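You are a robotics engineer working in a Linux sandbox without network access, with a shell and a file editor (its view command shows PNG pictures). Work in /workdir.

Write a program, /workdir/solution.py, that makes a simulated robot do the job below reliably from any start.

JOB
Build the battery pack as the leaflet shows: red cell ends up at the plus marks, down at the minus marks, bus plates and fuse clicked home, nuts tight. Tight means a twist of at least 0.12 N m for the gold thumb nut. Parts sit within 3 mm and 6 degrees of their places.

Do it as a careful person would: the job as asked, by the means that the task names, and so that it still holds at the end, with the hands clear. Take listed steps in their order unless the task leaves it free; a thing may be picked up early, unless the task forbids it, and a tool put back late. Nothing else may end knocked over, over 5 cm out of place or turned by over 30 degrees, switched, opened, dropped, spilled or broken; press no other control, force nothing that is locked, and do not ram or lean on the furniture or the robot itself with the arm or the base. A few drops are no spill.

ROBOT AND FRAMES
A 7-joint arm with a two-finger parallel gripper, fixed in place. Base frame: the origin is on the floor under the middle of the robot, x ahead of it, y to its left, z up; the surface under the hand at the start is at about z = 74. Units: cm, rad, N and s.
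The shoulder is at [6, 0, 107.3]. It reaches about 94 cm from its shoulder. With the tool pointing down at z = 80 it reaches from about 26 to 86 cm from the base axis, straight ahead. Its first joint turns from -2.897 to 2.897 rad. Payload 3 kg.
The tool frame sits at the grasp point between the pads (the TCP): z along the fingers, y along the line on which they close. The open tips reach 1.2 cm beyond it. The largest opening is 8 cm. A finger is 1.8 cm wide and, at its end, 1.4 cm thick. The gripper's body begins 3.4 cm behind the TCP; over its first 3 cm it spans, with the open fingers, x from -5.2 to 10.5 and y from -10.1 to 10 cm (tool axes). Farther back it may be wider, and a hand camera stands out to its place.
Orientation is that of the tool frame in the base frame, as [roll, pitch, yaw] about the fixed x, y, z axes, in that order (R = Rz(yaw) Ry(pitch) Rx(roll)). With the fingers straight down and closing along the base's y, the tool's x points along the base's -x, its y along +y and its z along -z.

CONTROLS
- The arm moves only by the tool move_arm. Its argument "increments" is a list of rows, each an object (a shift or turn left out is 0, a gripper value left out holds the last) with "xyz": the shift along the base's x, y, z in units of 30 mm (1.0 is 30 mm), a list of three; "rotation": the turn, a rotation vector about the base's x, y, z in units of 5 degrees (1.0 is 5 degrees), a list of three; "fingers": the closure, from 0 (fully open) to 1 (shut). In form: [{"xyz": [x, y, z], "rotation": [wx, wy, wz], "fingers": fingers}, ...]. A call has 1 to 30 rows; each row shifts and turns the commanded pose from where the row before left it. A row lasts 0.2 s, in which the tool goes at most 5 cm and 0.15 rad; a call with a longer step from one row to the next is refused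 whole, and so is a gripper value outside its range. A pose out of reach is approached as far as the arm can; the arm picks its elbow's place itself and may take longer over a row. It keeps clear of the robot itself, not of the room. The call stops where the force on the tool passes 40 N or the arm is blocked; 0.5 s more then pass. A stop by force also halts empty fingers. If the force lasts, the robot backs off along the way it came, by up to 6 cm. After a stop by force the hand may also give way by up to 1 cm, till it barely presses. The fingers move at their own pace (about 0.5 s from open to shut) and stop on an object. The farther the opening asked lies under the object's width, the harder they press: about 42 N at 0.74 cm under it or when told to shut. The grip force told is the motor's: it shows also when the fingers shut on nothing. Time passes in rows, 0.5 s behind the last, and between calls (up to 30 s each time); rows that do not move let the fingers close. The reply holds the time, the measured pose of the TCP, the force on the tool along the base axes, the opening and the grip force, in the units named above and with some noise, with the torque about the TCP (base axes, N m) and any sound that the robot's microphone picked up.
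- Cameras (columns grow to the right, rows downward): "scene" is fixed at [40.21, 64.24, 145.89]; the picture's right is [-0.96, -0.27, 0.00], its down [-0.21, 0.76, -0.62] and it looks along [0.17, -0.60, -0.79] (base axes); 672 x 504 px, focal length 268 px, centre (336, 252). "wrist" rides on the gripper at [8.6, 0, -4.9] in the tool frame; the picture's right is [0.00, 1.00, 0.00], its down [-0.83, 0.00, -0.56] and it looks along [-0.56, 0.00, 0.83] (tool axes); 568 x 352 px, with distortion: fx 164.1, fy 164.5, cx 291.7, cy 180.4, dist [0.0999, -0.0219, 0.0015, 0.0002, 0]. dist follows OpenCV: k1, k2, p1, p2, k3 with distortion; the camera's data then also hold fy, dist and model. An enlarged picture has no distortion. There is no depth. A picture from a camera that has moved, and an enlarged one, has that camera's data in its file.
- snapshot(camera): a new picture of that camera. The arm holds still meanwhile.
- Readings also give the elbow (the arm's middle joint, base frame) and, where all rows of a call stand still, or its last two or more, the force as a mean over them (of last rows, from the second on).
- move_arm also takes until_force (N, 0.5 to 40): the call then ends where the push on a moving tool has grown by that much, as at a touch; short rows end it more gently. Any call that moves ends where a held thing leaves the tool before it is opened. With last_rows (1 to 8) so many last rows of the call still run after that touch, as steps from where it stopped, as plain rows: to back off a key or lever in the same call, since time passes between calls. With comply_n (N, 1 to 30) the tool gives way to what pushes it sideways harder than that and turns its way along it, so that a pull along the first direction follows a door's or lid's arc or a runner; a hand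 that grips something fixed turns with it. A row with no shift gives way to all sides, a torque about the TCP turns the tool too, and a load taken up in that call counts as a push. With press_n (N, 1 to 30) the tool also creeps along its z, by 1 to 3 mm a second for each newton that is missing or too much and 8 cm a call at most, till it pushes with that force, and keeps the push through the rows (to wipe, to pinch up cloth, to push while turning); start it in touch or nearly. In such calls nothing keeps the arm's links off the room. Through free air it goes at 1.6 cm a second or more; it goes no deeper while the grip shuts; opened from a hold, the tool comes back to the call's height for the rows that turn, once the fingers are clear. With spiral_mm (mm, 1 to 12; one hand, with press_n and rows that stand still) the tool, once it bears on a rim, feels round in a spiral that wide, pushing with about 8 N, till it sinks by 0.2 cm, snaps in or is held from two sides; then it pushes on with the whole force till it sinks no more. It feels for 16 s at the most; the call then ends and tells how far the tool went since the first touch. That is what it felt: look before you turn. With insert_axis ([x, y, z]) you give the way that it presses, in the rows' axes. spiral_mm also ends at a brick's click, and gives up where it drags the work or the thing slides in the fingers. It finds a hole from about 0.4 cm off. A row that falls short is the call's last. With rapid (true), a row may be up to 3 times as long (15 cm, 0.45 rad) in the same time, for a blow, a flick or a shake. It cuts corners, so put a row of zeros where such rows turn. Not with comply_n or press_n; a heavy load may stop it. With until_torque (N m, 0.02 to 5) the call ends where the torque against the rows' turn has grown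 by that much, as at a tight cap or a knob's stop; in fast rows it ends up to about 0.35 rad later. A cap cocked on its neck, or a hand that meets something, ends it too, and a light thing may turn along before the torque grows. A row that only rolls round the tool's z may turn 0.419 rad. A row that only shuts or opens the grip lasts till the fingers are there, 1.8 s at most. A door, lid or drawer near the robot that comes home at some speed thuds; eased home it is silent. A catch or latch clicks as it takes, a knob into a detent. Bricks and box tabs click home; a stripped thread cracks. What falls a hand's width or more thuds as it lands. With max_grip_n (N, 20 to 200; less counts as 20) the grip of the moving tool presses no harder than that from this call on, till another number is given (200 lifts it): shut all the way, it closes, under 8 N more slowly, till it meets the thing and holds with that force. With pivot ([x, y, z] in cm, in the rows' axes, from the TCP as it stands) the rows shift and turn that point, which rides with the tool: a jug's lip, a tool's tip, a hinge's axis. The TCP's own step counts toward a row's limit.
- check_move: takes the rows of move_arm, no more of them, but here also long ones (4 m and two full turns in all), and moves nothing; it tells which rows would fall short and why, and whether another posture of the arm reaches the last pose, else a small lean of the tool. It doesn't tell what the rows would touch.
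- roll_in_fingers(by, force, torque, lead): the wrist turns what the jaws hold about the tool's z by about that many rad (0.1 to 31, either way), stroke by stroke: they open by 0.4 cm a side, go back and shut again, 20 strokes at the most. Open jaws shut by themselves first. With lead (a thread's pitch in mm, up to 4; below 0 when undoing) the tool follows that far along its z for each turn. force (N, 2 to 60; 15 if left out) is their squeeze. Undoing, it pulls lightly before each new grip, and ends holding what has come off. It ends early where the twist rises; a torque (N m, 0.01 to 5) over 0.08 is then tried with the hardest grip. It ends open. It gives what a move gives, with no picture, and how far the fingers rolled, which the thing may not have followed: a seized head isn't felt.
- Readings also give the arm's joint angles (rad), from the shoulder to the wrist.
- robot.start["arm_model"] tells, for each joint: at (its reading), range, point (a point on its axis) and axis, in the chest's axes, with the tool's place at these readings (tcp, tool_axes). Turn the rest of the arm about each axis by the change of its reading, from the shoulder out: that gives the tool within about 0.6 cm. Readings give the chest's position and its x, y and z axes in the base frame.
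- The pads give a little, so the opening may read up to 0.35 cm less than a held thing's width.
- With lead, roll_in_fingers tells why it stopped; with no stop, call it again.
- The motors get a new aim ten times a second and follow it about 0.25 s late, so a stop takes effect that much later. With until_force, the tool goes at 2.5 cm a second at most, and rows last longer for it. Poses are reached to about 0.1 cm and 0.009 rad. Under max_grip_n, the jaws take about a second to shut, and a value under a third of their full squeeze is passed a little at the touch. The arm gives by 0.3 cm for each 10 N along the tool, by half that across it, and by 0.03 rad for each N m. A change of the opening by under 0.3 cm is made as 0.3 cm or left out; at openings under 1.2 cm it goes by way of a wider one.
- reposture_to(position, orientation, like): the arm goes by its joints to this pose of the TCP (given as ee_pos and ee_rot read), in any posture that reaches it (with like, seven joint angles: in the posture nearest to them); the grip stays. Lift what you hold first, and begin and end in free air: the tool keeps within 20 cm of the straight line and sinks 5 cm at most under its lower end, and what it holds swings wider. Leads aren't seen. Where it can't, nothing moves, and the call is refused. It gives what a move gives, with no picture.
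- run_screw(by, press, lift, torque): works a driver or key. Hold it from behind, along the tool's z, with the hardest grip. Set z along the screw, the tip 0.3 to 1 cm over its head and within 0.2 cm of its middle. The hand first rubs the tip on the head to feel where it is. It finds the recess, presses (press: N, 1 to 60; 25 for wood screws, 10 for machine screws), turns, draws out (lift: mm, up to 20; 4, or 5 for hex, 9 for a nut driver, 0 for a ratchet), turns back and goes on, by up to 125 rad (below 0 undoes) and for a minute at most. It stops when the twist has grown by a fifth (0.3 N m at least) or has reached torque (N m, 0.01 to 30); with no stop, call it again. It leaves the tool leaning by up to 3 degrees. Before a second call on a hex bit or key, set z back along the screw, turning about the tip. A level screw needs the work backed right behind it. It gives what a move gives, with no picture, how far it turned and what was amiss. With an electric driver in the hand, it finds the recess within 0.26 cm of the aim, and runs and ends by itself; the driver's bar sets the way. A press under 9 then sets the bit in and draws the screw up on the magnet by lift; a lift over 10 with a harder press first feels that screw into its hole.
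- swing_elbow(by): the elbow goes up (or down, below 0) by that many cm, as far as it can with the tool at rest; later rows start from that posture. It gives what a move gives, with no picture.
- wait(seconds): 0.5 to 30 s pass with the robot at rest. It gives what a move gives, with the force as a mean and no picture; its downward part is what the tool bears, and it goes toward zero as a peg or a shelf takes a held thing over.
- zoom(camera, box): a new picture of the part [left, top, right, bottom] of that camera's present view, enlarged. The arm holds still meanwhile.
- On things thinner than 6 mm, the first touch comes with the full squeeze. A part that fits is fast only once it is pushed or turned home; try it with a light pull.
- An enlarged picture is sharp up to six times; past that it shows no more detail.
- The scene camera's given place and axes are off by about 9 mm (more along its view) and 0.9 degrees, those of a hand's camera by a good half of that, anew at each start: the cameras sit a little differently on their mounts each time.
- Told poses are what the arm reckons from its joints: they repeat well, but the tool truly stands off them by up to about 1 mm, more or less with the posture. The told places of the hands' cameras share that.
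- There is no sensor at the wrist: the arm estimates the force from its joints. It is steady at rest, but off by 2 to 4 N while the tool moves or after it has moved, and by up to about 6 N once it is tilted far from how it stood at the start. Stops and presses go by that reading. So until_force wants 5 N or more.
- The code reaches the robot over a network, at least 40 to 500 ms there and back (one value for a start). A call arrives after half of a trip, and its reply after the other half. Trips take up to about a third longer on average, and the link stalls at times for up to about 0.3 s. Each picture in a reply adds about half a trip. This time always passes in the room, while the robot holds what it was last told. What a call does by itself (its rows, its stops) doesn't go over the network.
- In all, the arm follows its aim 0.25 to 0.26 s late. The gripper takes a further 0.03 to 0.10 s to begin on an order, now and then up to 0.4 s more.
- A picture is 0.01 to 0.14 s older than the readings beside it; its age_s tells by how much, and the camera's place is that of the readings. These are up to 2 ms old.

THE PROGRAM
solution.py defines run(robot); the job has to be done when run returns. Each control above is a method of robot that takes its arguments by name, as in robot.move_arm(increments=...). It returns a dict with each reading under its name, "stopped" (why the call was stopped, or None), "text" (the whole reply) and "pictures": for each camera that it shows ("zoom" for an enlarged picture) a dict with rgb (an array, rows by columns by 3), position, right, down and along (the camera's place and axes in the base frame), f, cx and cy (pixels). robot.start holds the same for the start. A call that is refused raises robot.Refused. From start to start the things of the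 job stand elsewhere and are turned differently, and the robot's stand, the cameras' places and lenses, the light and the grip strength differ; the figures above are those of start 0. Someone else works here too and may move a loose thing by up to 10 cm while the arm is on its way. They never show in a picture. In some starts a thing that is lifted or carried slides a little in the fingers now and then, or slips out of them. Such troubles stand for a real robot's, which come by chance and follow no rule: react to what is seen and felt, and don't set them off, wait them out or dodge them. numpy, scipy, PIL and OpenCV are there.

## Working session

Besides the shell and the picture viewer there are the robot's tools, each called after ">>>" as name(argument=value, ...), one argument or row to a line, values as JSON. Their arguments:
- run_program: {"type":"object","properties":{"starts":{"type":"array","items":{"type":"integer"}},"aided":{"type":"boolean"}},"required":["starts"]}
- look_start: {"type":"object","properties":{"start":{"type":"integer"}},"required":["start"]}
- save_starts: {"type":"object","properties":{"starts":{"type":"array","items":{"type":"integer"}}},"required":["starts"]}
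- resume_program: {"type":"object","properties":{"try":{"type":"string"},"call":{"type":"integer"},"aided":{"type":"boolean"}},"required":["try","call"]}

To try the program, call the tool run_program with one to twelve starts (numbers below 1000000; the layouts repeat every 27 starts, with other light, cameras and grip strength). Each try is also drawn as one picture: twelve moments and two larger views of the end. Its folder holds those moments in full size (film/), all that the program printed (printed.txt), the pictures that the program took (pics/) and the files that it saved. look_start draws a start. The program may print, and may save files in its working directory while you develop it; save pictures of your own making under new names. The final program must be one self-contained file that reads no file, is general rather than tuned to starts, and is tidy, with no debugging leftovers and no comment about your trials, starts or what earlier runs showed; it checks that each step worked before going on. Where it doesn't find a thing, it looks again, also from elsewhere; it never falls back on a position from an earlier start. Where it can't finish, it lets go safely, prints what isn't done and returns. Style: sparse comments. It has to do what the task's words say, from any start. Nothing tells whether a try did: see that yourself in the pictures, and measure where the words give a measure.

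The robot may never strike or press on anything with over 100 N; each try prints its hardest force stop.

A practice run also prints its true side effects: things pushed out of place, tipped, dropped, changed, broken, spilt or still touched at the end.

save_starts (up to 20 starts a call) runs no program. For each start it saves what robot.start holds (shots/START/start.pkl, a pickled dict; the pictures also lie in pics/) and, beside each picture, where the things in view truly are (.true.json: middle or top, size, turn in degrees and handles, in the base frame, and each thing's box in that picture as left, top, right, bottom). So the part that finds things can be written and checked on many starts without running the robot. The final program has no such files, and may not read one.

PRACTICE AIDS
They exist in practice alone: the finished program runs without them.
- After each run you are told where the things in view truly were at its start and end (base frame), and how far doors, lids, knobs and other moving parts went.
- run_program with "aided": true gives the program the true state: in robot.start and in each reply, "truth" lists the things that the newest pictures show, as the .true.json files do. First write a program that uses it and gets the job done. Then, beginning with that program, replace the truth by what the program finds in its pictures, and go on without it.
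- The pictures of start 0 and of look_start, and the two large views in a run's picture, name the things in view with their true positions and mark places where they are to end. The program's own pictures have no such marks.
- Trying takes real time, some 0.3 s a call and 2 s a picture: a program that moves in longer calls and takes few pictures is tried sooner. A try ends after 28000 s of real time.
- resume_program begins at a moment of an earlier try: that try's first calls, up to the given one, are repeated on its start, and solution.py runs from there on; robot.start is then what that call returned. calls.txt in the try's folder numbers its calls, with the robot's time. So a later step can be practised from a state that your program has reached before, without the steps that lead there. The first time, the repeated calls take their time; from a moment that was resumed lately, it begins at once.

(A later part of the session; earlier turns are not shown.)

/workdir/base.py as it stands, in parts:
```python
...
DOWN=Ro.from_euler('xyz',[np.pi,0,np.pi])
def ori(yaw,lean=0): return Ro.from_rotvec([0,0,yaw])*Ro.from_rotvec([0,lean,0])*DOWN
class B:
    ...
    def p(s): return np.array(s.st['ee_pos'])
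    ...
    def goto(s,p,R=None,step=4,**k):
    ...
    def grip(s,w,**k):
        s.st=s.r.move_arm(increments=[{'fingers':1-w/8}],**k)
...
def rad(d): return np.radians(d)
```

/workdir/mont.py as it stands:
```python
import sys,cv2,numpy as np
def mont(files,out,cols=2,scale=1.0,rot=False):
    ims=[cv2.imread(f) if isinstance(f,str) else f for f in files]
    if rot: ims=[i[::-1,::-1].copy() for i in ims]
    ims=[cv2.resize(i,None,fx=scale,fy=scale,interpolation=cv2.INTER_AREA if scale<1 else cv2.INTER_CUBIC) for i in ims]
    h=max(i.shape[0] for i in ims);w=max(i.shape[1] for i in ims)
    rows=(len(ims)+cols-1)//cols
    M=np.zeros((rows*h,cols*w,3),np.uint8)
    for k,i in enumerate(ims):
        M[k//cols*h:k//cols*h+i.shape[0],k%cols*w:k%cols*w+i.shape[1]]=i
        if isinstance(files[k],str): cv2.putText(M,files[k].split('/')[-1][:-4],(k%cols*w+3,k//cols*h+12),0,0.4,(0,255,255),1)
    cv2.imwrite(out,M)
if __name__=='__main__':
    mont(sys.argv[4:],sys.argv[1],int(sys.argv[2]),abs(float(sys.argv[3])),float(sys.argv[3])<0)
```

>>> run_program(
  starts=[0,2,3,4,6,8,9,10,11,13],
)

```text
start 0: the program ran to its end; ended at 35 s after 23 calls; force stops 0; side effects: none; picture: runs/010_start0/film.png
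truly, at the start (base frame, cm): lithium cell middle [42.9, 27.5, 77.5], turned -176.0 degrees; lithium cell middle [58.3, 28.7, 77.9], turned 90.0 degrees; lithium cell middle [58.3, 33.5, 77.9], turned 90.0 degrees; lithium cell middle [53.5, 28.7, 77.9], turned 90.0 degrees; lithium cell middle [82.4, 29.6, 77.5], turned 132.0 degrees; lithium cell middle [63.1, 28.7, 77.9], turned 90.0 degrees; lithium cell middle [63.1, 33.5, 77.9], turned 90.0 degrees; lithium cell middle [67.9, 28.7, 77.9], turned 90.0 degrees; grey cell spacer middle [41.5, -5.9, 75.0], turned 172.0 degrees; blue pack lid middle [66.7, -11.7, 75.7], turned -36.0 degrees; copper bus plate middle [66.4, 19.2, 74.6], turned -126.0 degrees; copper bus plate middle [67.3, 12.0, 74.6], turned -83.0 degrees; gold thumb nut middle [63.3, -1.9, 74.6], turned -164.0 degrees; gold thumb nut middle [73.1, 12.5, 74.6], turned 178.0 degrees; orange fuse middle [65.1, 5.0, 74.4], turned -124.0 degrees; cell holder middle [56.0, 12.0, 79.4], turned -90.0 degrees
truly, at the end (base frame, cm): lithium cell middle [42.9, 27.5, 77.5], turned -176.0 degrees; lithium cell middle [58.3, 28.7, 77.9], turned 90.0 degrees; lithium cell middle [58.3, 33.5, 77.9], turned 90.0 degrees; lithium cell middle [53.5, 28.7, 77.9], turned 90.0 degrees; lithium cell middle [82.4, 29.6, 77.5], turned 132.0 degrees; lithium cell middle [63.1, 28.7, 77.9], turned 90.0 degrees; lithium cell middle [63.1, 33.5, 77.9], turned 90.0 degrees; lithium cell middle [67.9, 28.7, 77.9], turned 90.0 degrees; grey cell spacer middle [41.5, -5.9, 75.0], turned 172.0 degrees; blue pack lid middle [66.7, -11.7, 75.7], turned -36.0 degrees; copper bus plate middle [66.4, 19.2, 74.6], turned -126.0 degrees; copper bus plate middle [67.3, 12.0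, 74.6], turned -83.0 degrees; gold thumb nut middle [63.3, -1.9, 74.6], turned -164.0 degrees; orange fuse middle [65.1, 5.0, 74.4], turned -124.0 degrees; cell holder middle [56.0, 12.0, 79.4], turned -90.0 degrees; battery pack leaflet middle [87.6, 2.1, 87.3], turned -96.0 degrees

start 2: the program ran to its end; ended at 33 s after 23 calls; force stops 0; side effects: none; picture: runs/010_start2/film.png
truly, at the start (base frame, cm): lithium cell middle [44.0, 25.9, 77.5], turned -97.0 degrees; lithium cell middle [58.3, 18.7, 77.9], turned 90.0 degrees; lithium cell middle [58.3, 23.5, 77.9], turned 90.0 degrees; lithium cell middle [53.5, 18.7, 77.9], turned 90.0 degrees; lithium cell middle [74.1, 31.9, 77.5], turned 153.0 degrees; lithium cell middle [63.1, 18.7, 77.9], turned 90.0 degrees; lithium cell middle [63.1, 23.5, 77.9], turned 90.0 degrees; lithium cell middle [67.9, 18.7, 77.9], turned 90.0 degrees; grey cell spacer middle [53.0, -18.1, 75.0], turned 39.0 degrees; blue pack lid middle [44.9, 7.9, 75.7], turned 67.0 degrees; copper bus plate middle [70.4, 9.8, 74.6], turned 149.0 degrees; copper bus plate middle [66.2, 2.0, 74.6], turned 168.0 degrees; gold thumb nut middle [63.0, -8.6, 74.6], turned -92.0 degrees; gold thumb nut middle [69.7, -7.5, 74.6], turned -156.0 degrees; orange fuse middle [67.4, -23.0, 74.4], turned 66.0 degrees
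truly, at the end (base frame, cm): lithium cell middle [44.0, 25.9, 77.5], turned -97.0 degrees; lithium cell middle [58.3, 18.7, 77.9], turned 90.0 degrees; lithium cell middle [58.3, 23.5, 77.9], turned 90.0 degrees; lithium cell middle [53.5, 18.7, 77.9], turned 90.0 degrees; lithium cell middle [63.1, 18.7, 77.9], turned 90.0 degrees; lithium cell middle [63.1, 23.5, 77.9], turned 90.0 degrees; lithium cell middle [67.9, 18.7, 77.9], turned 90.0 degrees; grey cell spacer middle [53.0, -18.1, 75.0], turned 39.0 degrees; blue pack lid middle [44.9, 7.9, 75.7], turned 67.0 degrees; copper bus plate middle [70.4, 9.8, 74.6], turned 149.0 degrees; copper bus plate middle [66.2, 2.0, 74.6], turned 168.0 degrees; gold thumb nut middle [63.0, -8.6, 74.6], turned -92.0 degrees; gold thumb nut middle [69.7, -7.5, 74.6], turned -156.0 degrees; orange fuse middle [67.4, -23.0, 74.4], turned 66.0 degrees; cell holder middle [56.0, 2.0, 79.4], turned -90.0 degrees; battery pack leaflet middle [88.2, 3.8, 87.3], turned -98.0 degrees

start 3: the program ran to its end; ended at 30 s after 23 calls; force stops 0; side effects: none; picture: runs/010_start3/film.png
truly, at the start (base frame, cm): lithium cell middle [14.1, 54.3, 77.5], turned 97.0 degrees; lithium cell middle [32.6, 41.4, 77.5], turned 122.0 degrees; lithium cell middle [24.6, 64.9, 77.9], turned 135.0 degrees; lithium cell middle [24.6, 58.1, 77.9], turned 135.0 degrees; lithium cell middle [13.3, 69.0, 77.5], turned 101.0 degrees; lithium cell middle [31.4, 64.9, 77.9], turned 135.0 degrees; lithium cell middle [28.0, 68.3, 77.9], turned 135.0 degrees; lithium cell middle [34.8, 68.3, 77.9], turned 135.0 degrees; grey cell spacer middle [39.1, 18.7, 75.0], turned -119.0 degrees; blue pack lid middle [56.9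, 36.2, 75.7], turned -32.0 degrees; copper bus plate middle [39.0, 63.1, 74.6], turned 43.0 degrees; copper bus plate middle [44.2, 58.3, 74.6], turned -75.0 degrees; gold thumb nut middle [51.0, 53.1, 74.6], turned 61.0 degrees; orange fuse middle [56.6, 48.1, 74.4], turned -125.0 degrees
truly, at the end (base frame, cm): lithium cell middle [14.1, 54.3, 77.5], turned 97.0 degrees; lithium cell middle [32.6, 41.4, 77.5], turned 122.0 degrees; lithium cell middle [24.6, 64.9, 77.9], turned 135.0 degrees; lithium cell middle [24.6, 58.1, 77.9], turned 135.0 degrees; lithium cell middle [13.3, 69.0, 77.5], turned 101.0 degrees; lithium cell middle [31.4, 64.9, 77.9], turned 135.0 degrees; lithium cell middle [28.0, 68.3, 77.9], turned 135.0 degrees; lithium cell middle [34.8, 68.3, 77.9], turned 135.0 degrees; grey cell spacer middle [39.1, 18.7, 75.0], turned -119.0 degrees; blue pack lid middle [56.9, 36.2, 75.7], turned -32.0 degrees; copper bus plate middle [39.0, 63.1, 74.6], turned 43.0 degrees; copper bus plate middle [44.2, 58.3, 74.6], turned -75.0 degrees; gold thumb nut middle [46.3, 50.9, 74.6], turned 129.0 degrees; gold thumb nut middle [51.0, 53.1, 74.6], turned 61.0 degrees; orange fuse middle [56.6, 48.1, 74.4], turned -125.0 degrees; cell holder middle [38.2, 48.1, 79.4], turned -45.0 degrees

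start 4: the program ran to its end; ended at 36 s after 23 calls; force stops 0; side effects: none; picture: runs/010_start4/film.png
truly, at the start (base frame, cm): lithium cell middle [21.0, 77.6, 77.5], turned 64.0 degrees; lithium cell middle [36.8, 67.6, 77.5], turned -59.0 degrees; lithium cell middle [24.6, 72.0, 77.9], turned 135.0 degrees; lithium cell middle [24.6, 65.2, 77.9], turned 135.0 degrees; lithium cell middle [25.0, 80.9, 77.5], turned -157.0 degrees; lithium cell middle [30.9, 69.5, 77.9], turned 70.0 degrees; lithium cell middle [28.0, 75.4, 77.9], turned 135.0 degrees; lithium cell middle [34.8, 75.4, 77.9], turned 135.0 degrees; grey cell spacer middle [22.1, 50.3, 75.0], turned -53.0 degrees; blue pack lid middle [34.3, 34.4, 75.7], turned 145.0 degrees; copper bus plate middle [48.1, 67.5, 74.6], turned 168.0 degrees; copper bus plate middle [42.3, 63.1, 74.6], turned -17.0 degrees; gold thumb nut middle [48.3, 59.0, 74.6], turned -128.0 degrees; gold thumb nut middle [50.3, 42.9, 74.6], turned 63.0 degrees; orange fuse middle [62.1, 39.5, 74.4], turned -85.0 degrees
truly, at the end (base frame, cm): lithium cell middle [21.0, 77.6, 77.5], turned 64.0 degrees; lithium cell middle [36.8, 67.6, 77.5], turned -59.0 degrees; lithium cell middle [24.6, 72.0, 77.9], turned 135.0 degrees; lithium cell middle [24.6, 65.2, 77.9], turned 135.0 degrees; lithium cell middle [25.0, 80.9, 77.5], turned -157.0 degrees; lithium cell middle [30.9, 69.5, 77.9], turned 70.0 degrees; lithium cell middle [28.0, 75.4, 77.9], turned 135.0 degrees; lithium cell middle [34.8, 75.4, 77.9], turned 135.0 degrees; grey cell spacer middle [22.1, 50.3, 75.0], turned -53.0 degrees; blue pack lid middle [34.3, 34.4, 75.7], turned 145.0 degrees; copper bus plate middle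 [48.1, 67.5, 74.6], turned 168.0 degrees; copper bus plate middle [42.3, 63.1, 74.6], turned -17.0 degrees; gold thumb nut middle [48.3, 59.0, 74.6], turned -128.0 degrees; gold thumb nut middle [50.3, 42.9, 74.6], turned 63.0 degrees; orange fuse middle [62.1, 39.5, 74.4], turned -85.0 degrees; cell holder middle [38.2, 55.2, 79.4], turned -45.0 degrees

start 6: the program ran to its end; ended at 29 s after 23 calls; force stops 0; side effects: none; picture: runs/010_start6/film.png
truly, at the start (base frame, cm): lithium cell middle [20.3, 64.7, 77.5], turned 2.0 degrees; lithium cell middle [37.1, 62.4, 77.5], turned 92.0 degrees; lithium cell middle [31.7, 72.0, 77.9], turned 135.0 degrees; lithium cell middle [31.7, 65.2, 77.9], turned 135.0 degrees; lithium cell middle [38.5, 78.8, 77.9], turned 135.0 degrees; lithium cell middle [37.9, 68.6, 77.9], turned -78.0 degrees; lithium cell middle [35.1, 75.4, 77.9], turned 135.0 degrees; lithium cell middle [41.9, 75.4, 77.9], turned 135.0 degrees; grey cell spacer middle [46.0, 36.8, 75.0], turned -159.0 degrees; blue pack lid middle [34.2, 52.3, 75.7], turned -20.0 degrees; copper bus plate middle [48.4, 69.8, 74.6], turned 19.0 degrees; copper bus plate middle [56.2, 62.0, 74.6], turned 139.0 degrees; gold thumb nut middle [50.1, 61.1, 74.6], turned 70.0 degrees; gold thumb nut middle [56.4, 43.8, 74.6], turned 64.0 degrees; orange fuse middle [54.7, 55.6, 74.4], turned 127.0 degrees
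truly, at the end (base frame, cm): lithium cell middle [20.3, 64.7, 77.5], turned 2.0 degrees; lithium cell middle [37.1, 62.4, 77.5], turned 92.0 degrees; lithium cell middle [31.7, 72.0, 77.9], turned 135.0 degrees; lithium cell middle [31.7, 65.2, 77.9], turned 135.0 degrees; lithium cell middle [38.5, 78.8, 77.9], turned 135.0 degrees; lithium cell middle [37.9, 68.6, 77.9], turned -78.0 degrees; lithium cell middle [35.1, 75.4, 77.9], turned 135.0 degrees; lithium cell middle [41.9, 75.4, 77.9], turned 135.0 degrees; grey cell spacer middle [46.0, 36.8, 75.0], turned -159.0 degrees; blue pack lid middle [34.2, 52.3, 75.7], turned -20.0 degrees; copper bus plate middle [48.4, 69.8, 74.6], turned 19.0 degrees; copper bus plate middle [56.2, 62.0, 74.6], turned 139.0 degrees; gold thumb nut middle [50.1, 61.1, 74.6], turned 70.0 degrees; gold thumb nut middle [56.4, 43.8, 74.6], turned 64.0 degrees; orange fuse middle [54.7, 55.6, 74.4], turned 127.0 degrees; cell holder middle [45.3, 55.2, 79.4], turned -45.0 degrees

start 8: the program ran to its end; ended at 27 s after 23 calls; force stops 0; side effects: none; picture: runs/010_start8/film.png
truly, at the start (base frame, cm): lithium cell middle [62.3, 26.3, 77.5], turned -49.0 degrees; lithium cell middle [73.6, 17.0, 75.4], turned -152.0 degrees; lithium cell middle [73.3, 28.5, 77.9], turned 90.0 degrees; lithium cell middle [68.5, 23.7, 77.9], turned 90.0 degrees; lithium cell middle [83.7, 36.5, 77.5], turned 93.0 degrees; lithium cell middle [77.5, 17.2, 75.0], turned 0.0 degrees; lithium cell middle [78.1, 28.5, 77.9], turned 90.0 degrees; lithium cell middle [82.9, 23.7, 77.9], turned 90.0 degrees; grey cell spacer middle [64.6, -18.0, 75.0], turned -64.0 degrees; blue pack lid middle [76.0, -14.5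, 75.7], turned -96.0 degrees; copper bus plate middle [84.1, 14.4, 74.6], turned -60.0 degrees; copper bus plate middle [87.1, 2.1, 74.6], turned -96.0 degrees; gold thumb nut middle [80.4, 2.7, 74.6], turned -59.0 degrees; gold thumb nut middle [87.3, -3.6, 74.6], turned 118.0 degrees; orange fuse middle [84.3, -16.6, 74.4], turned -9.0 degrees
truly, at the end (base frame, cm): lithium cell middle [62.3, 26.3, 77.5], turned -49.0 degrees; lithium cell middle [73.6, 17.0, 75.4], turned -152.0 degrees; lithium cell middle [73.3, 28.5, 77.9], turned 90.0 degrees; lithium cell middle [68.5, 23.7, 77.9], turned 90.0 degrees; lithium cell middle [83.7, 36.5, 77.5], turned 93.0 degrees; lithium cell middle [77.5, 17.2, 75.0], turned 0.0 degrees; lithium cell middle [78.1, 28.5, 77.9], turned 90.0 degrees; lithium cell middle [82.9, 23.7, 77.9], turned 90.0 degrees; grey cell spacer middle [64.6, -18.0, 75.0], turned -64.0 degrees; blue pack lid middle [76.0, -14.5, 75.7], turned -96.0 degrees; copper bus plate middle [84.1, 14.4, 74.6], turned -60.0 degrees; copper bus plate middle [87.1, 2.1, 74.6], turned -96.0 degrees; gold thumb nut middle [80.4, 2.7, 74.6], turned -59.0 degrees; orange fuse middle [84.3, -16.6, 74.4], turned -9.0 degrees; cell holder middle [71.0, 7.0, 79.4], turned -90.0 degrees; battery pack leaflet middle [103.8, 6.6, 87.3], turned -84.0 degrees

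start 9: the program ran to its end; ended at 29 s after 23 calls; force stops 0; side effects: none; picture: runs/010_start9/film.png
truly, at the start (base frame, cm): lithium cell middle [19.6, 55.2, 77.5], turned -96.0 degrees; lithium cell middle [29.4, 60.5, 75.3], turned -104.0 degrees; lithium cell middle [21.1, 68.4, 77.9], turned 135.0 degrees; lithium cell middle [21.1, 61.7, 77.9], turned 135.0 degrees; lithium cell middle [27.9, 75.2, 77.9], turned 135.0 degrees; lithium cell middle [27.9, 68.4, 77.9], turned 135.0 degrees; lithium cell middle [24.5, 71.8, 77.9], turned 135.0 degrees; lithium cell middle [31.3, 71.8, 77.9], turned 135.0 degrees; grey cell spacer middle [55.1, 37.3, 75.0], turned 143.0 degrees; blue pack lid middle [32.2, 38.1, 75.7], turned 180.0 degrees; copper bus plate middle [38.0, 66.8, 74.6], turned -77.0 degrees; copper bus plate middle [42.3, 60.6, 74.6], turned -146.0 degrees; gold thumb nut middle [48.4, 45.0, 74.6], turned -74.0 degrees; gold thumb nut middle [51.6, 59.1, 74.6], turned -8.0 degrees; orange fuse middle [62.8, 45.3, 74.4], turned 45.0 degrees; cell holder middle [34.7, 51.6, 79.4], turned -45.0 degrees
truly, at the end (base frame, cm): lithium cell middle [19.6, 55.2, 77.5], turned -96.0 degrees; lithium cell middle [29.4, 60.5, 75.3], turned -104.0 degrees; lithium cell middle [21.1, 68.4, 77.9], turned 135.0 degrees; lithium cell middle [21.1, 61.7, 77.9], turned 135.0 degrees; lithium cell middle [27.9, 75.2, 77.9], turned 135.0 degrees; lithium cell middle [27.9, 68.4, 77.9], turned 135.0 degrees; lithium cell middle [24.5, 71.8, 77.9], turned 135.0 degrees; lithium cell middle [31.3, 71.8, 77.9], turned 135.0 degrees; grey cell spacer middle [55.1, 37.3, 75.0], turned 143.0 degrees; blue pack lid middle [32.2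, 38.1, 75.7], turned 180.0 degrees; copper bus plate middle [38.0, 66.8, 74.6], turned -77.0 degrees; copper bus plate middle [42.3, 60.6, 74.6], turned -146.0 degrees; gold thumb nut middle [48.4, 45.0, 74.6], turned -74.0 degrees; gold thumb nut middle [51.6, 59.1, 74.6], turned -8.0 degrees; cell holder middle [34.7, 51.6, 79.4], turned -45.0 degrees; battery pack leaflet middle [62.4, 70.4, 87.3], turned -54.0 degrees

start 10: the program ran to its end; ended at 33 s after 23 calls; force stops 0; side effects: none; picture: runs/010_start10/film.png
truly, at the start (base frame, cm): lithium cell middle [21.3, 61.1, 77.5], turned 36.0 degrees; lithium cell middle [35.1, 61.5, 77.9], turned 135.0 degrees; lithium cell middle [31.7, 64.9, 77.9], turned 135.0 degrees; lithium cell middle [31.7, 58.1, 77.9], turned 135.0 degrees; lithium cell middle [27.4, 70.2, 77.5], turned -15.0 degrees; lithium cell middle [38.5, 64.9, 77.9], turned 135.0 degrees; lithium cell middle [35.1, 68.3, 77.9], turned 135.0 degrees; lithium cell middle [41.9, 68.3, 77.9], turned 135.0 degrees; grey cell spacer middle [50.7, 24.7, 75.0], turned -48.0 degrees; blue pack lid middle [60.7, 32.9, 75.7], turned 102.0 degrees; copper bus plate middle [44.8, 62.0, 74.6], turned 129.0 degrees; copper bus plate middle [50.1, 57.1, 74.6], turned 40.0 degrees; gold thumb nut middle [56.4, 46.1, 74.6], turned 15.0 degrees; gold thumb nut middle [63.5, 43.7, 74.6], turned 131.0 degrees; orange fuse middle [68.5, 42.1, 74.6], turned -94.0 degrees
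truly, at the end (base frame, cm): lithium cell middle [21.3, 61.1, 77.5], turned 36.0 degrees; lithium cell middle [35.1, 61.5, 77.9], turned 135.0 degrees; lithium cell middle [31.7, 64.9, 77.9], turned 135.0 degrees; lithium cell middle [31.7, 58.1, 77.9], turned 135.0 degrees; lithium cell middle [27.4, 70.2, 77.5], turned -15.0 degrees; lithium cell middle [38.5, 64.9, 77.9], turned 135.0 degrees; lithium cell middle [35.1, 68.3, 77.9], turned 135.0 degrees; lithium cell middle [41.9, 68.3, 77.9], turned 135.0 degrees; grey cell spacer middle [50.7, 24.7, 75.0], turned -48.0 degrees; blue pack lid middle [60.7, 32.9, 75.7], turned 102.0 degrees; copper bus plate middle [44.8, 62.0, 74.6], turned 129.0 degrees; copper bus plate middle [50.1, 57.1, 74.6], turned 40.0 degrees; gold thumb nut middle [56.4, 46.1, 74.6], turned 15.0 degrees; gold thumb nut middle [63.5, 43.7, 74.6], turned 131.0 degrees; orange fuse middle [68.5, 42.1, 74.6], turned -94.0 degrees; cell holder middle [45.3, 48.1, 79.4], turned -45.0 degrees

start 11: the program ran to its end; ended at 32 s after 23 calls; force stops 0; side effects: none; picture: runs/010_start11/film.png
truly, at the start (base frame, cm): lithium cell middle [38.2, 39.8, 77.5], turned 146.0 degrees; lithium cell middle [58.3, 33.7, 77.9], turned 90.0 degrees; lithium cell middle [58.3, 38.5, 77.9], turned 90.0 degrees; lithium cell middle [53.5, 33.7, 77.9], turned 90.0 degrees; lithium cell middle [57.9, 47.7, 77.5], turned 104.0 degrees; lithium cell middle [63.1, 33.7, 77.9], turned 90.0 degrees; lithium cell middle [63.1, 38.5, 77.9], turned 90.0 degrees; lithium cell middle [67.9, 33.7, 77.9], turned 90.0 degrees; grey cell spacer middle [43.3, 6.7, 75.0], turned 71.0 degrees; blue pack lid middle [63.8, -8.3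, 75.7], turned -82.0 degrees; copper bus plate middle [65.1, 26.8, 74.6], turned -120.0 degrees; copper bus plate middle [65.9, 17.2, 74.6], turned -169.0 degrees; gold thumb nut middle [56.3, 2.0, 74.6], turned -77.0 degrees; gold thumb nut middle [70.2, 7.7, 74.6], turned -76.0 degrees; orange fuse middle [72.6, -0.6, 74.5], turned -156.0 degrees; cell holder middle [56.0, 17.0, 79.4], turned -90.0 degrees
truly, at the end (base frame, cm): lithium cell middle [38.2, 39.8, 77.5], turned 146.0 degrees; lithium cell middle [58.3, 33.7, 77.9], turned 90.0 degrees; lithium cell middle [58.3, 38.5, 77.9], turned 90.0 degrees; lithium cell middle [53.5, 33.7, 77.9], turned 90.0 degrees; lithium cell middle [57.9, 47.7, 77.5], turned 104.0 degrees; lithium cell middle [63.1, 33.7, 77.9], turned 90.0 degrees; lithium cell middle [63.1, 38.5, 77.9], turned 90.0 degrees; lithium cell middle [67.9, 33.7, 77.9], turned 90.0 degrees; grey cell spacer middle [43.3, 6.7, 75.0], turned 71.0 degrees; blue pack lid middle [63.8, -8.3, 75.7], turned -82.0 degrees; copper bus plate middle [65.1, 26.8, 74.6], turned -120.0 degrees; copper bus plate middle [65.9, 17.2, 74.6], turned -169.0 degrees; gold thumb nut middle [56.3, 2.0, 74.6], turned -77.0 degrees; gold thumb nut middle [70.2, 7.7, 74.6], turned -76.0 degrees; orange fuse middle [72.6, -0.6, 74.5], turned -156.0 degrees; cell holder middle [56.0, 17.0, 79.4], turned -90.0 degrees

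start 13: the program ran to its end; ended at 36 s after 23 calls; force stops 0; side effects: none; picture: runs/010_start13/film.png
truly, at the start (base frame, cm): lithium cell middle [23.3, 57.5, 75.0], turned -45.0 degrees; lithium cell middle [35.1, 61.5, 77.9], turned 135.0 degrees; lithium cell middle [31.7, 64.9, 77.9], turned 135.0 degrees; lithium cell middle [31.7, 58.1, 77.9], turned 135.0 degrees; lithium cell middle [43.3, 77.7, 77.5], turned 76.0 degrees; lithium cell middle [38.5, 64.9, 77.9], turned 135.0 degrees; lithium cell middle [35.1, 68.3, 77.9], turned 135.0 degrees; lithium cell middle [41.9, 68.3, 77.9], turned 135.0 degrees; grey cell spacer middle [51.0, 27.1, 75.0], turned -7.0 degrees; blue pack lid middle [63.1, 38.6, 75.7], turned -41.0 degrees; copper bus plate middle [44.4, 61.2, 74.6], turned -166.0 degrees; copper bus plate middle [53.2, 58.2, 74.6], turned -143.0 degrees; gold thumb nut middle [55.7, 46.6, 74.6], turned -46.0 degrees; gold thumb nut middle [60.8, 53.3, 74.6], turned -140.0 degrees; orange fuse middle [62.9, 48.1, 74.4], turned -96.0 degrees
truly, at the end (base frame, cm): lithium cell middle [23.3, 57.5, 75.0], turned -45.0 degrees; lithium cell middle [35.1, 61.5, 77.9], turned 135.0 degrees; lithium cell middle [31.7, 64.9, 77.9], turned 135.0 degrees; lithium cell middle [31.7, 58.1, 77.9], turned 135.0 degrees; lithium cell middle [43.3, 77.7, 77.5], turned 76.0 degrees; lithium cell middle [38.5, 64.9, 77.9], turned 135.0 degrees; lithium cell middle [35.1, 68.3, 77.9], turned 135.0 degrees; lithium cell middle [41.9, 68.3, 77.9], turned 135.0 degrees; grey cell spacer middle [51.0, 27.1, 75.0], turned -7.0 degrees; blue pack lid middle [63.1, 38.6, 75.7], turned -41.0 degrees; copper bus plate middle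 [44.4, 61.2, 74.6], turned -166.0 degrees; copper bus plate middle [53.2, 58.2, 74.6], turned -143.0 degrees; gold thumb nut middle [55.7, 46.6, 74.6], turned -46.0 degrees; gold thumb nut middle [60.8, 53.3, 74.6], turned -140.0 degrees; orange fuse middle [62.9, 48.1, 74.4], turned -96.0 degrees; cell holder middle [45.3, 48.1, 79.4], turned -45.0 degrees
```

```bash
cd /workdir; ls -d runs/*; ls -l --time-style=full-iso runs/*/film.png | tail -11 | cut -c30-
```

```text
runs/002_start1
runs/003_start1
runs/004_start1
runs/005_start1
runs/006_start1
runs/007_start1
runs/008_start1
runs/009_start1
runs/010_start0
runs/010_start10
runs/010_start11
runs/010_start13
runs/010_start2
runs/010_start3
runs/010_start4
runs/010_start6
runs/010_start8
runs/010_start9
038 1970-01-01 00:00:00.000000000 +0000 runs/009_start1/film.png
142 1970-01-01 00:00:00.000000000 +0000 runs/010_start0/film.png
643 1970-01-01 00:00:00.000000000 +0000 runs/010_start10/film.png
156 1970-01-01 00:00:00.000000000 +0000 runs/010_start11/film.png
432 1970-01-01 00:00:00.000000000 +0000 runs/010_start13/film.png
153 1970-01-01 00:00:00.000000000 +0000 runs/010_start2/film.png
334 1970-01-01 00:00:00.000000000 +0000 runs/010_start3/film.png
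529 1970-01-01 00:00:00.000000000 +0000 runs/010_start4/film.png
421 1970-01-01 00:00:00.000000000 +0000 runs/010_start6/film.png
147 1970-01-01 00:00:00.000000000 +0000 runs/010_start8/film.png
035 1970-01-01 00:00:00.000000000 +0000 runs/010_start9/film.png
```

```bash
cd /workdir; L=""; for s in 0 2 3 4 6 8 9 10 11 13; do F=($(ls runs/010_start$s/pics/*zoom.png)); L="$L ${F[2]} ${F[3]} ${F[6]}"; done; python3 mont.py pics/m.png 3 0.62 $(echo $L | cut -d' ' -f1-30); python3 - <<'E'
import cv2,numpy as np
m=cv2.imread('/workdir/pics/m.png'); h=m.shape[0]//2
cv2.imwrite('/workdir/pics/m.png',np.hstack([m[:h],m[h:2*h]]))
E
```

```text
(no output)
```

View /workdir/pics/m.png

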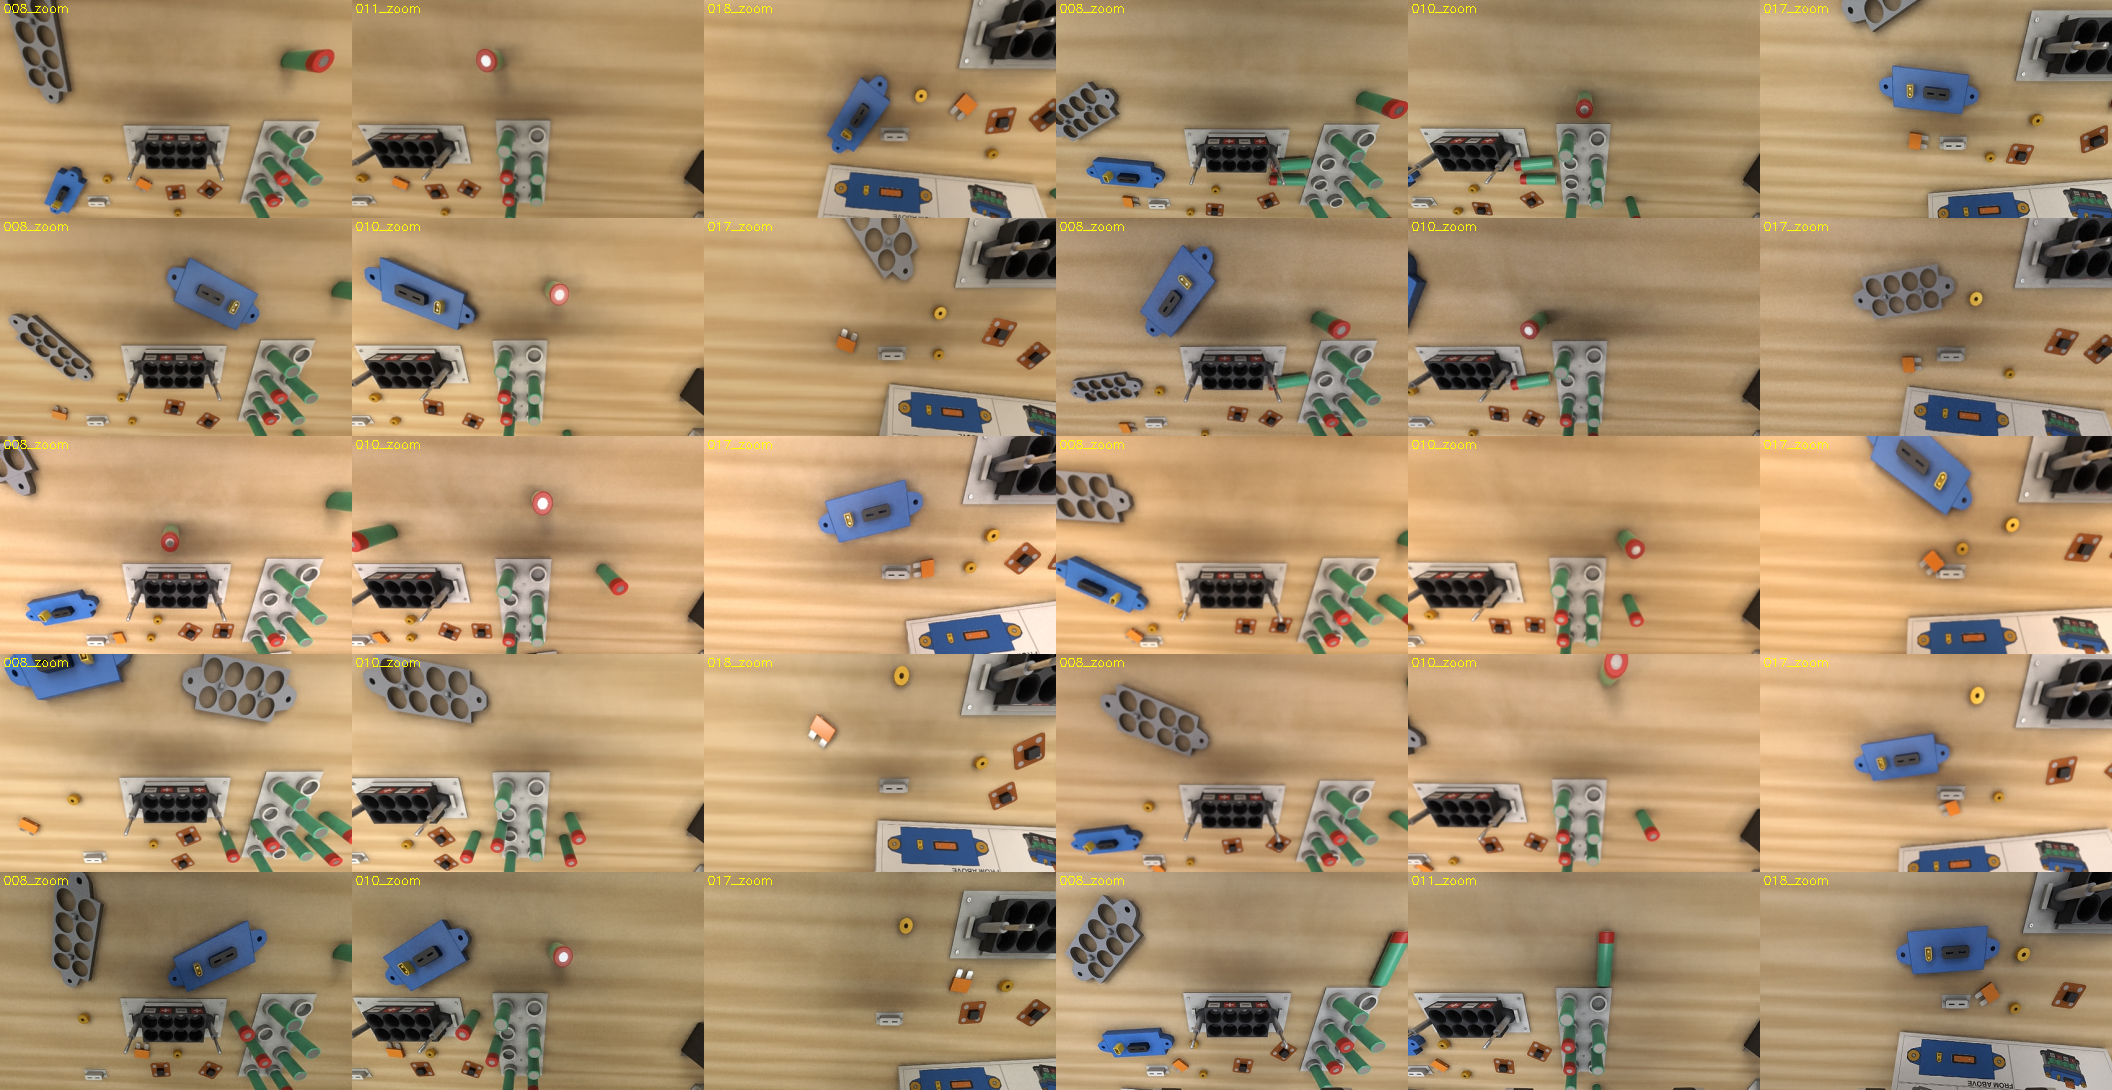

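```bash
cd /workdir; sed -n 60,80p runs/009_start1/calls.txt | tr '\n' ';'; cat base.py > solution.py; cat >> solution.py <<'E'
def run(robot):
    b=B(robot); b.bias=np.zeros(3)
    b.grip(0)
    P=np.array([52,-36,92.]); b.goto(P,DOWN)
    r=robot.check_move(increments=[{'xyz':[14,0,0]},{'rotation':[0,0,-40]}]); print({k:v for k,v in r.items()})
    r=robot.check_move(increments=[{'xyz':[1,0,0]}]); print({k:v for k,v in r.items()})
    for lean in (0,15,25,35,45,55,65,-20,-35,-45,-55,-65,-75):
        R=ori(rad(55),rad(lean)); b.goto(P,R); b.goto([P[0],P[1],83],R)
        b.goto([P[0],P[1],74],R,step=0.4,until_force=7)
        print(lean,'cam dz',round(R.apply([1,0,0])[2],2),round(b.p[2]-74,2),(b.st['stopped'] or '')[:40],b.st['joint angles'],np.degrees((b.R*R.inv()).magnitude()).round(2))
        b.goto(P,R)
E
```

```text
60 95.6 s move_arm;61 96.5 s move_arm;62 101.0 s move_arm;63 102.7 s move_arm;64 105.2 s move_arm;65 105.5 s zoom;66 109.4 s move_arm;67 110.3 s move_arm;68 111.3 s move_arm;69 112.3 s move_arm;70 113.2 s move_arm;71 113.4 s zoom;72 118.9 s move_arm;73 119.9 s move_arm;74 121.3 s move_arm;75 124.9 s move_arm;76 125.1 s zoom;77 127.5 s move_arm;78 129.4 s move_arm;79 131.1 s move_arm;80 132.1 s move_arm;
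```

>>> run_program(
  starts=[1],
)

```text
start 1: the program ran to its end; ended at 118 s after 56 calls; force stops 1, the hardest at 40 N; side effects: none; picture: runs/011_start1/film.png
truly, at the start (base frame, cm): lithium cell middle [49.0, 35.4, 77.5], turned -12.0 degrees; lithium cell middle [58.3, 23.7, 77.9], turned 90.0 degrees; lithium cell middle [58.3, 28.5, 77.9], turned 90.0 degrees; lithium cell middle [53.5, 23.7, 77.9], turned 90.0 degrees; lithium cell middle [58.3, 39.8, 77.5], turned 49.0 degrees; lithium cell middle [60.4, 17.0, 77.5], turned 157.0 degrees; lithium cell middle [63.1, 28.5, 77.9], turned 90.0 degrees; lithium cell middle [67.9, 23.7, 77.9], turned 90.0 degrees; grey cell spacer middle [40.3, -3.5, 75.0], turned 19.0 degrees; blue pack lid middle [67.1, -18.7, 75.7], turned -169.0 degrees; copper bus plate middle [71.9, 16.8, 74.6], turned -99.0 degrees; copper bus plate middle [64.9, 9.6, 74.6], turned -106.0 degrees; gold thumb nut middle [61.5, -0.5, 74.6], turned -31.0 degrees; gold thumb nut middle [62.6, -5.9, 74.6], turned -175.0 degrees; orange fuse middle [66.1, -1.3, 74.4], turned 99.0 degrees; cell holder middle [56.0, 7.0, 79.4], turned -90.0 degrees
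truly, at the end (base frame, cm): lithium cell middle [49.0, 35.4, 77.5], turned -12.0 degrees; lithium cell middle [58.3, 23.7, 77.9], turned 90.0 degrees; lithium cell middle [58.3, 28.5, 77.9], turned 90.0 degrees; lithium cell middle [53.5, 23.7, 77.9], turned 90.0 degrees; lithium cell middle [58.3, 39.8, 77.5], turned 49.0 degrees; lithium cell middle [60.4, 17.0, 77.5], turned 157.0 degrees; lithium cell middle [63.1, 28.5, 77.9], turned 90.0 degrees; lithium cell middle [67.9, 23.7, 77.9], turned 90.0 degrees; grey cell spacer middle [40.3, -3.5, 75.0], turned 19.0 degrees; blue pack lid middle [67.1, -18.7, 75.7], turned -169.0 degrees; copper bus plate middle [71.9, 16.8, 74.6], turned -99.0 degrees; copper bus plate middle [64.9, 9.6, 74.6], turned -106.0 degrees; gold thumb nut middle [61.5, -0.5, 74.6], turned -31.0 degrees; gold thumb nut middle [62.6, -5.9, 74.6], turned -175.0 degrees; orange fuse middle [66.1, -1.3, 74.4], turned 99.0 degrees
{'stopped': None, 'text': 'would fall short: row 1, 2 (row 1: the arm is stretched; short by 15.9 cm and 0.0 rad; no clear posture reaches the last pose from here)', 'would fall short': 'row 1, 2 (row 1: the arm is stretched; short by 15.9 cm and 0.0 rad; no clear posture reaches the last pose from here)', 'pictures': {}}
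{'stopped': None, 'text': 'every row is in reach', 'every row is in reach': '', 'pictures': {}}
0 cam dz 0.0 1.23 stopped in row 22: the force on the tool [-0.478, 0.67, -0.169, 2.04, 0.244, 0.449, -1.791] 0.04
15 cam dz 0.26 1.4 stopped in row 21: the force on the tool [-0.314, 0.691, -0.307, 2.042, -0.157, 0.452, -1.372] 0.23
25 cam dz 0.42 1.46 stopped in row 21: the force on the tool [-0.232, 0.717, -0.367, 2.012, -0.405, 0.524, -1.122] 0.21
35 cam dz 0.57 1.5 stopped in row 22: the force on the tool [-0.164, 0.754, -0.4, 1.97, -0.597, 0.634, -0.92] 0.27
45 cam dz 0.71 1.46 stopped in row 21: the force on the tool [-0.112, 0.805, -0.408, 1.911, -0.717, 0.773, -0.791] 0.18
55 cam dz 0.82 1.66 stopped in row 21: the force on the tool [-0.061, 0.862, -0.415, 1.855, -0.808, 0.923, -0.689] 0.14
65 cam dz 0.91 2.78 stopped in row 18: the force on the tool [-0.014, 0.913, -0.422, 1.799, -0.867, 1.082, -0.641] 0.17
-20 cam dz -0.34 1.48 stopped in row 21: the force on the tool [-0.719, 0.677, 0.003, 1.976, 0.62, 0.621, -2.21] 0.06
-35 cam dz -0.57 1.51 stopped in row 21: the force on the tool [-0.831, 0.728, 0.045, 1.895, 0.815, 0.834, -2.416] 0.17
-45 cam dz -0.71 3.24 stopped in row 17: the force on the tool [-0.901, 0.737, 0.061, 1.855, 0.89, 1.002, -2.48] 0.25
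-55 cam dz -0.82 4.96 stopped in row 12: the force on the tool [-0.967, 0.761, 0.08, 1.808, 0.946, 1.173, -2.524] 0.24
-65 cam dz -0.91 6.94 stopped in row 7: the force on the tool  [-1.035, 0.796, 0.103, 1.756, 0.997, 1.339, -2.552] 0.21
-75 cam dz -0.97 8.77 stopped in row 2: the force on the tool  [-1.096, 0.846, 0.131, 1.7, 1.04, 1.499, -2.557] 0.15
```

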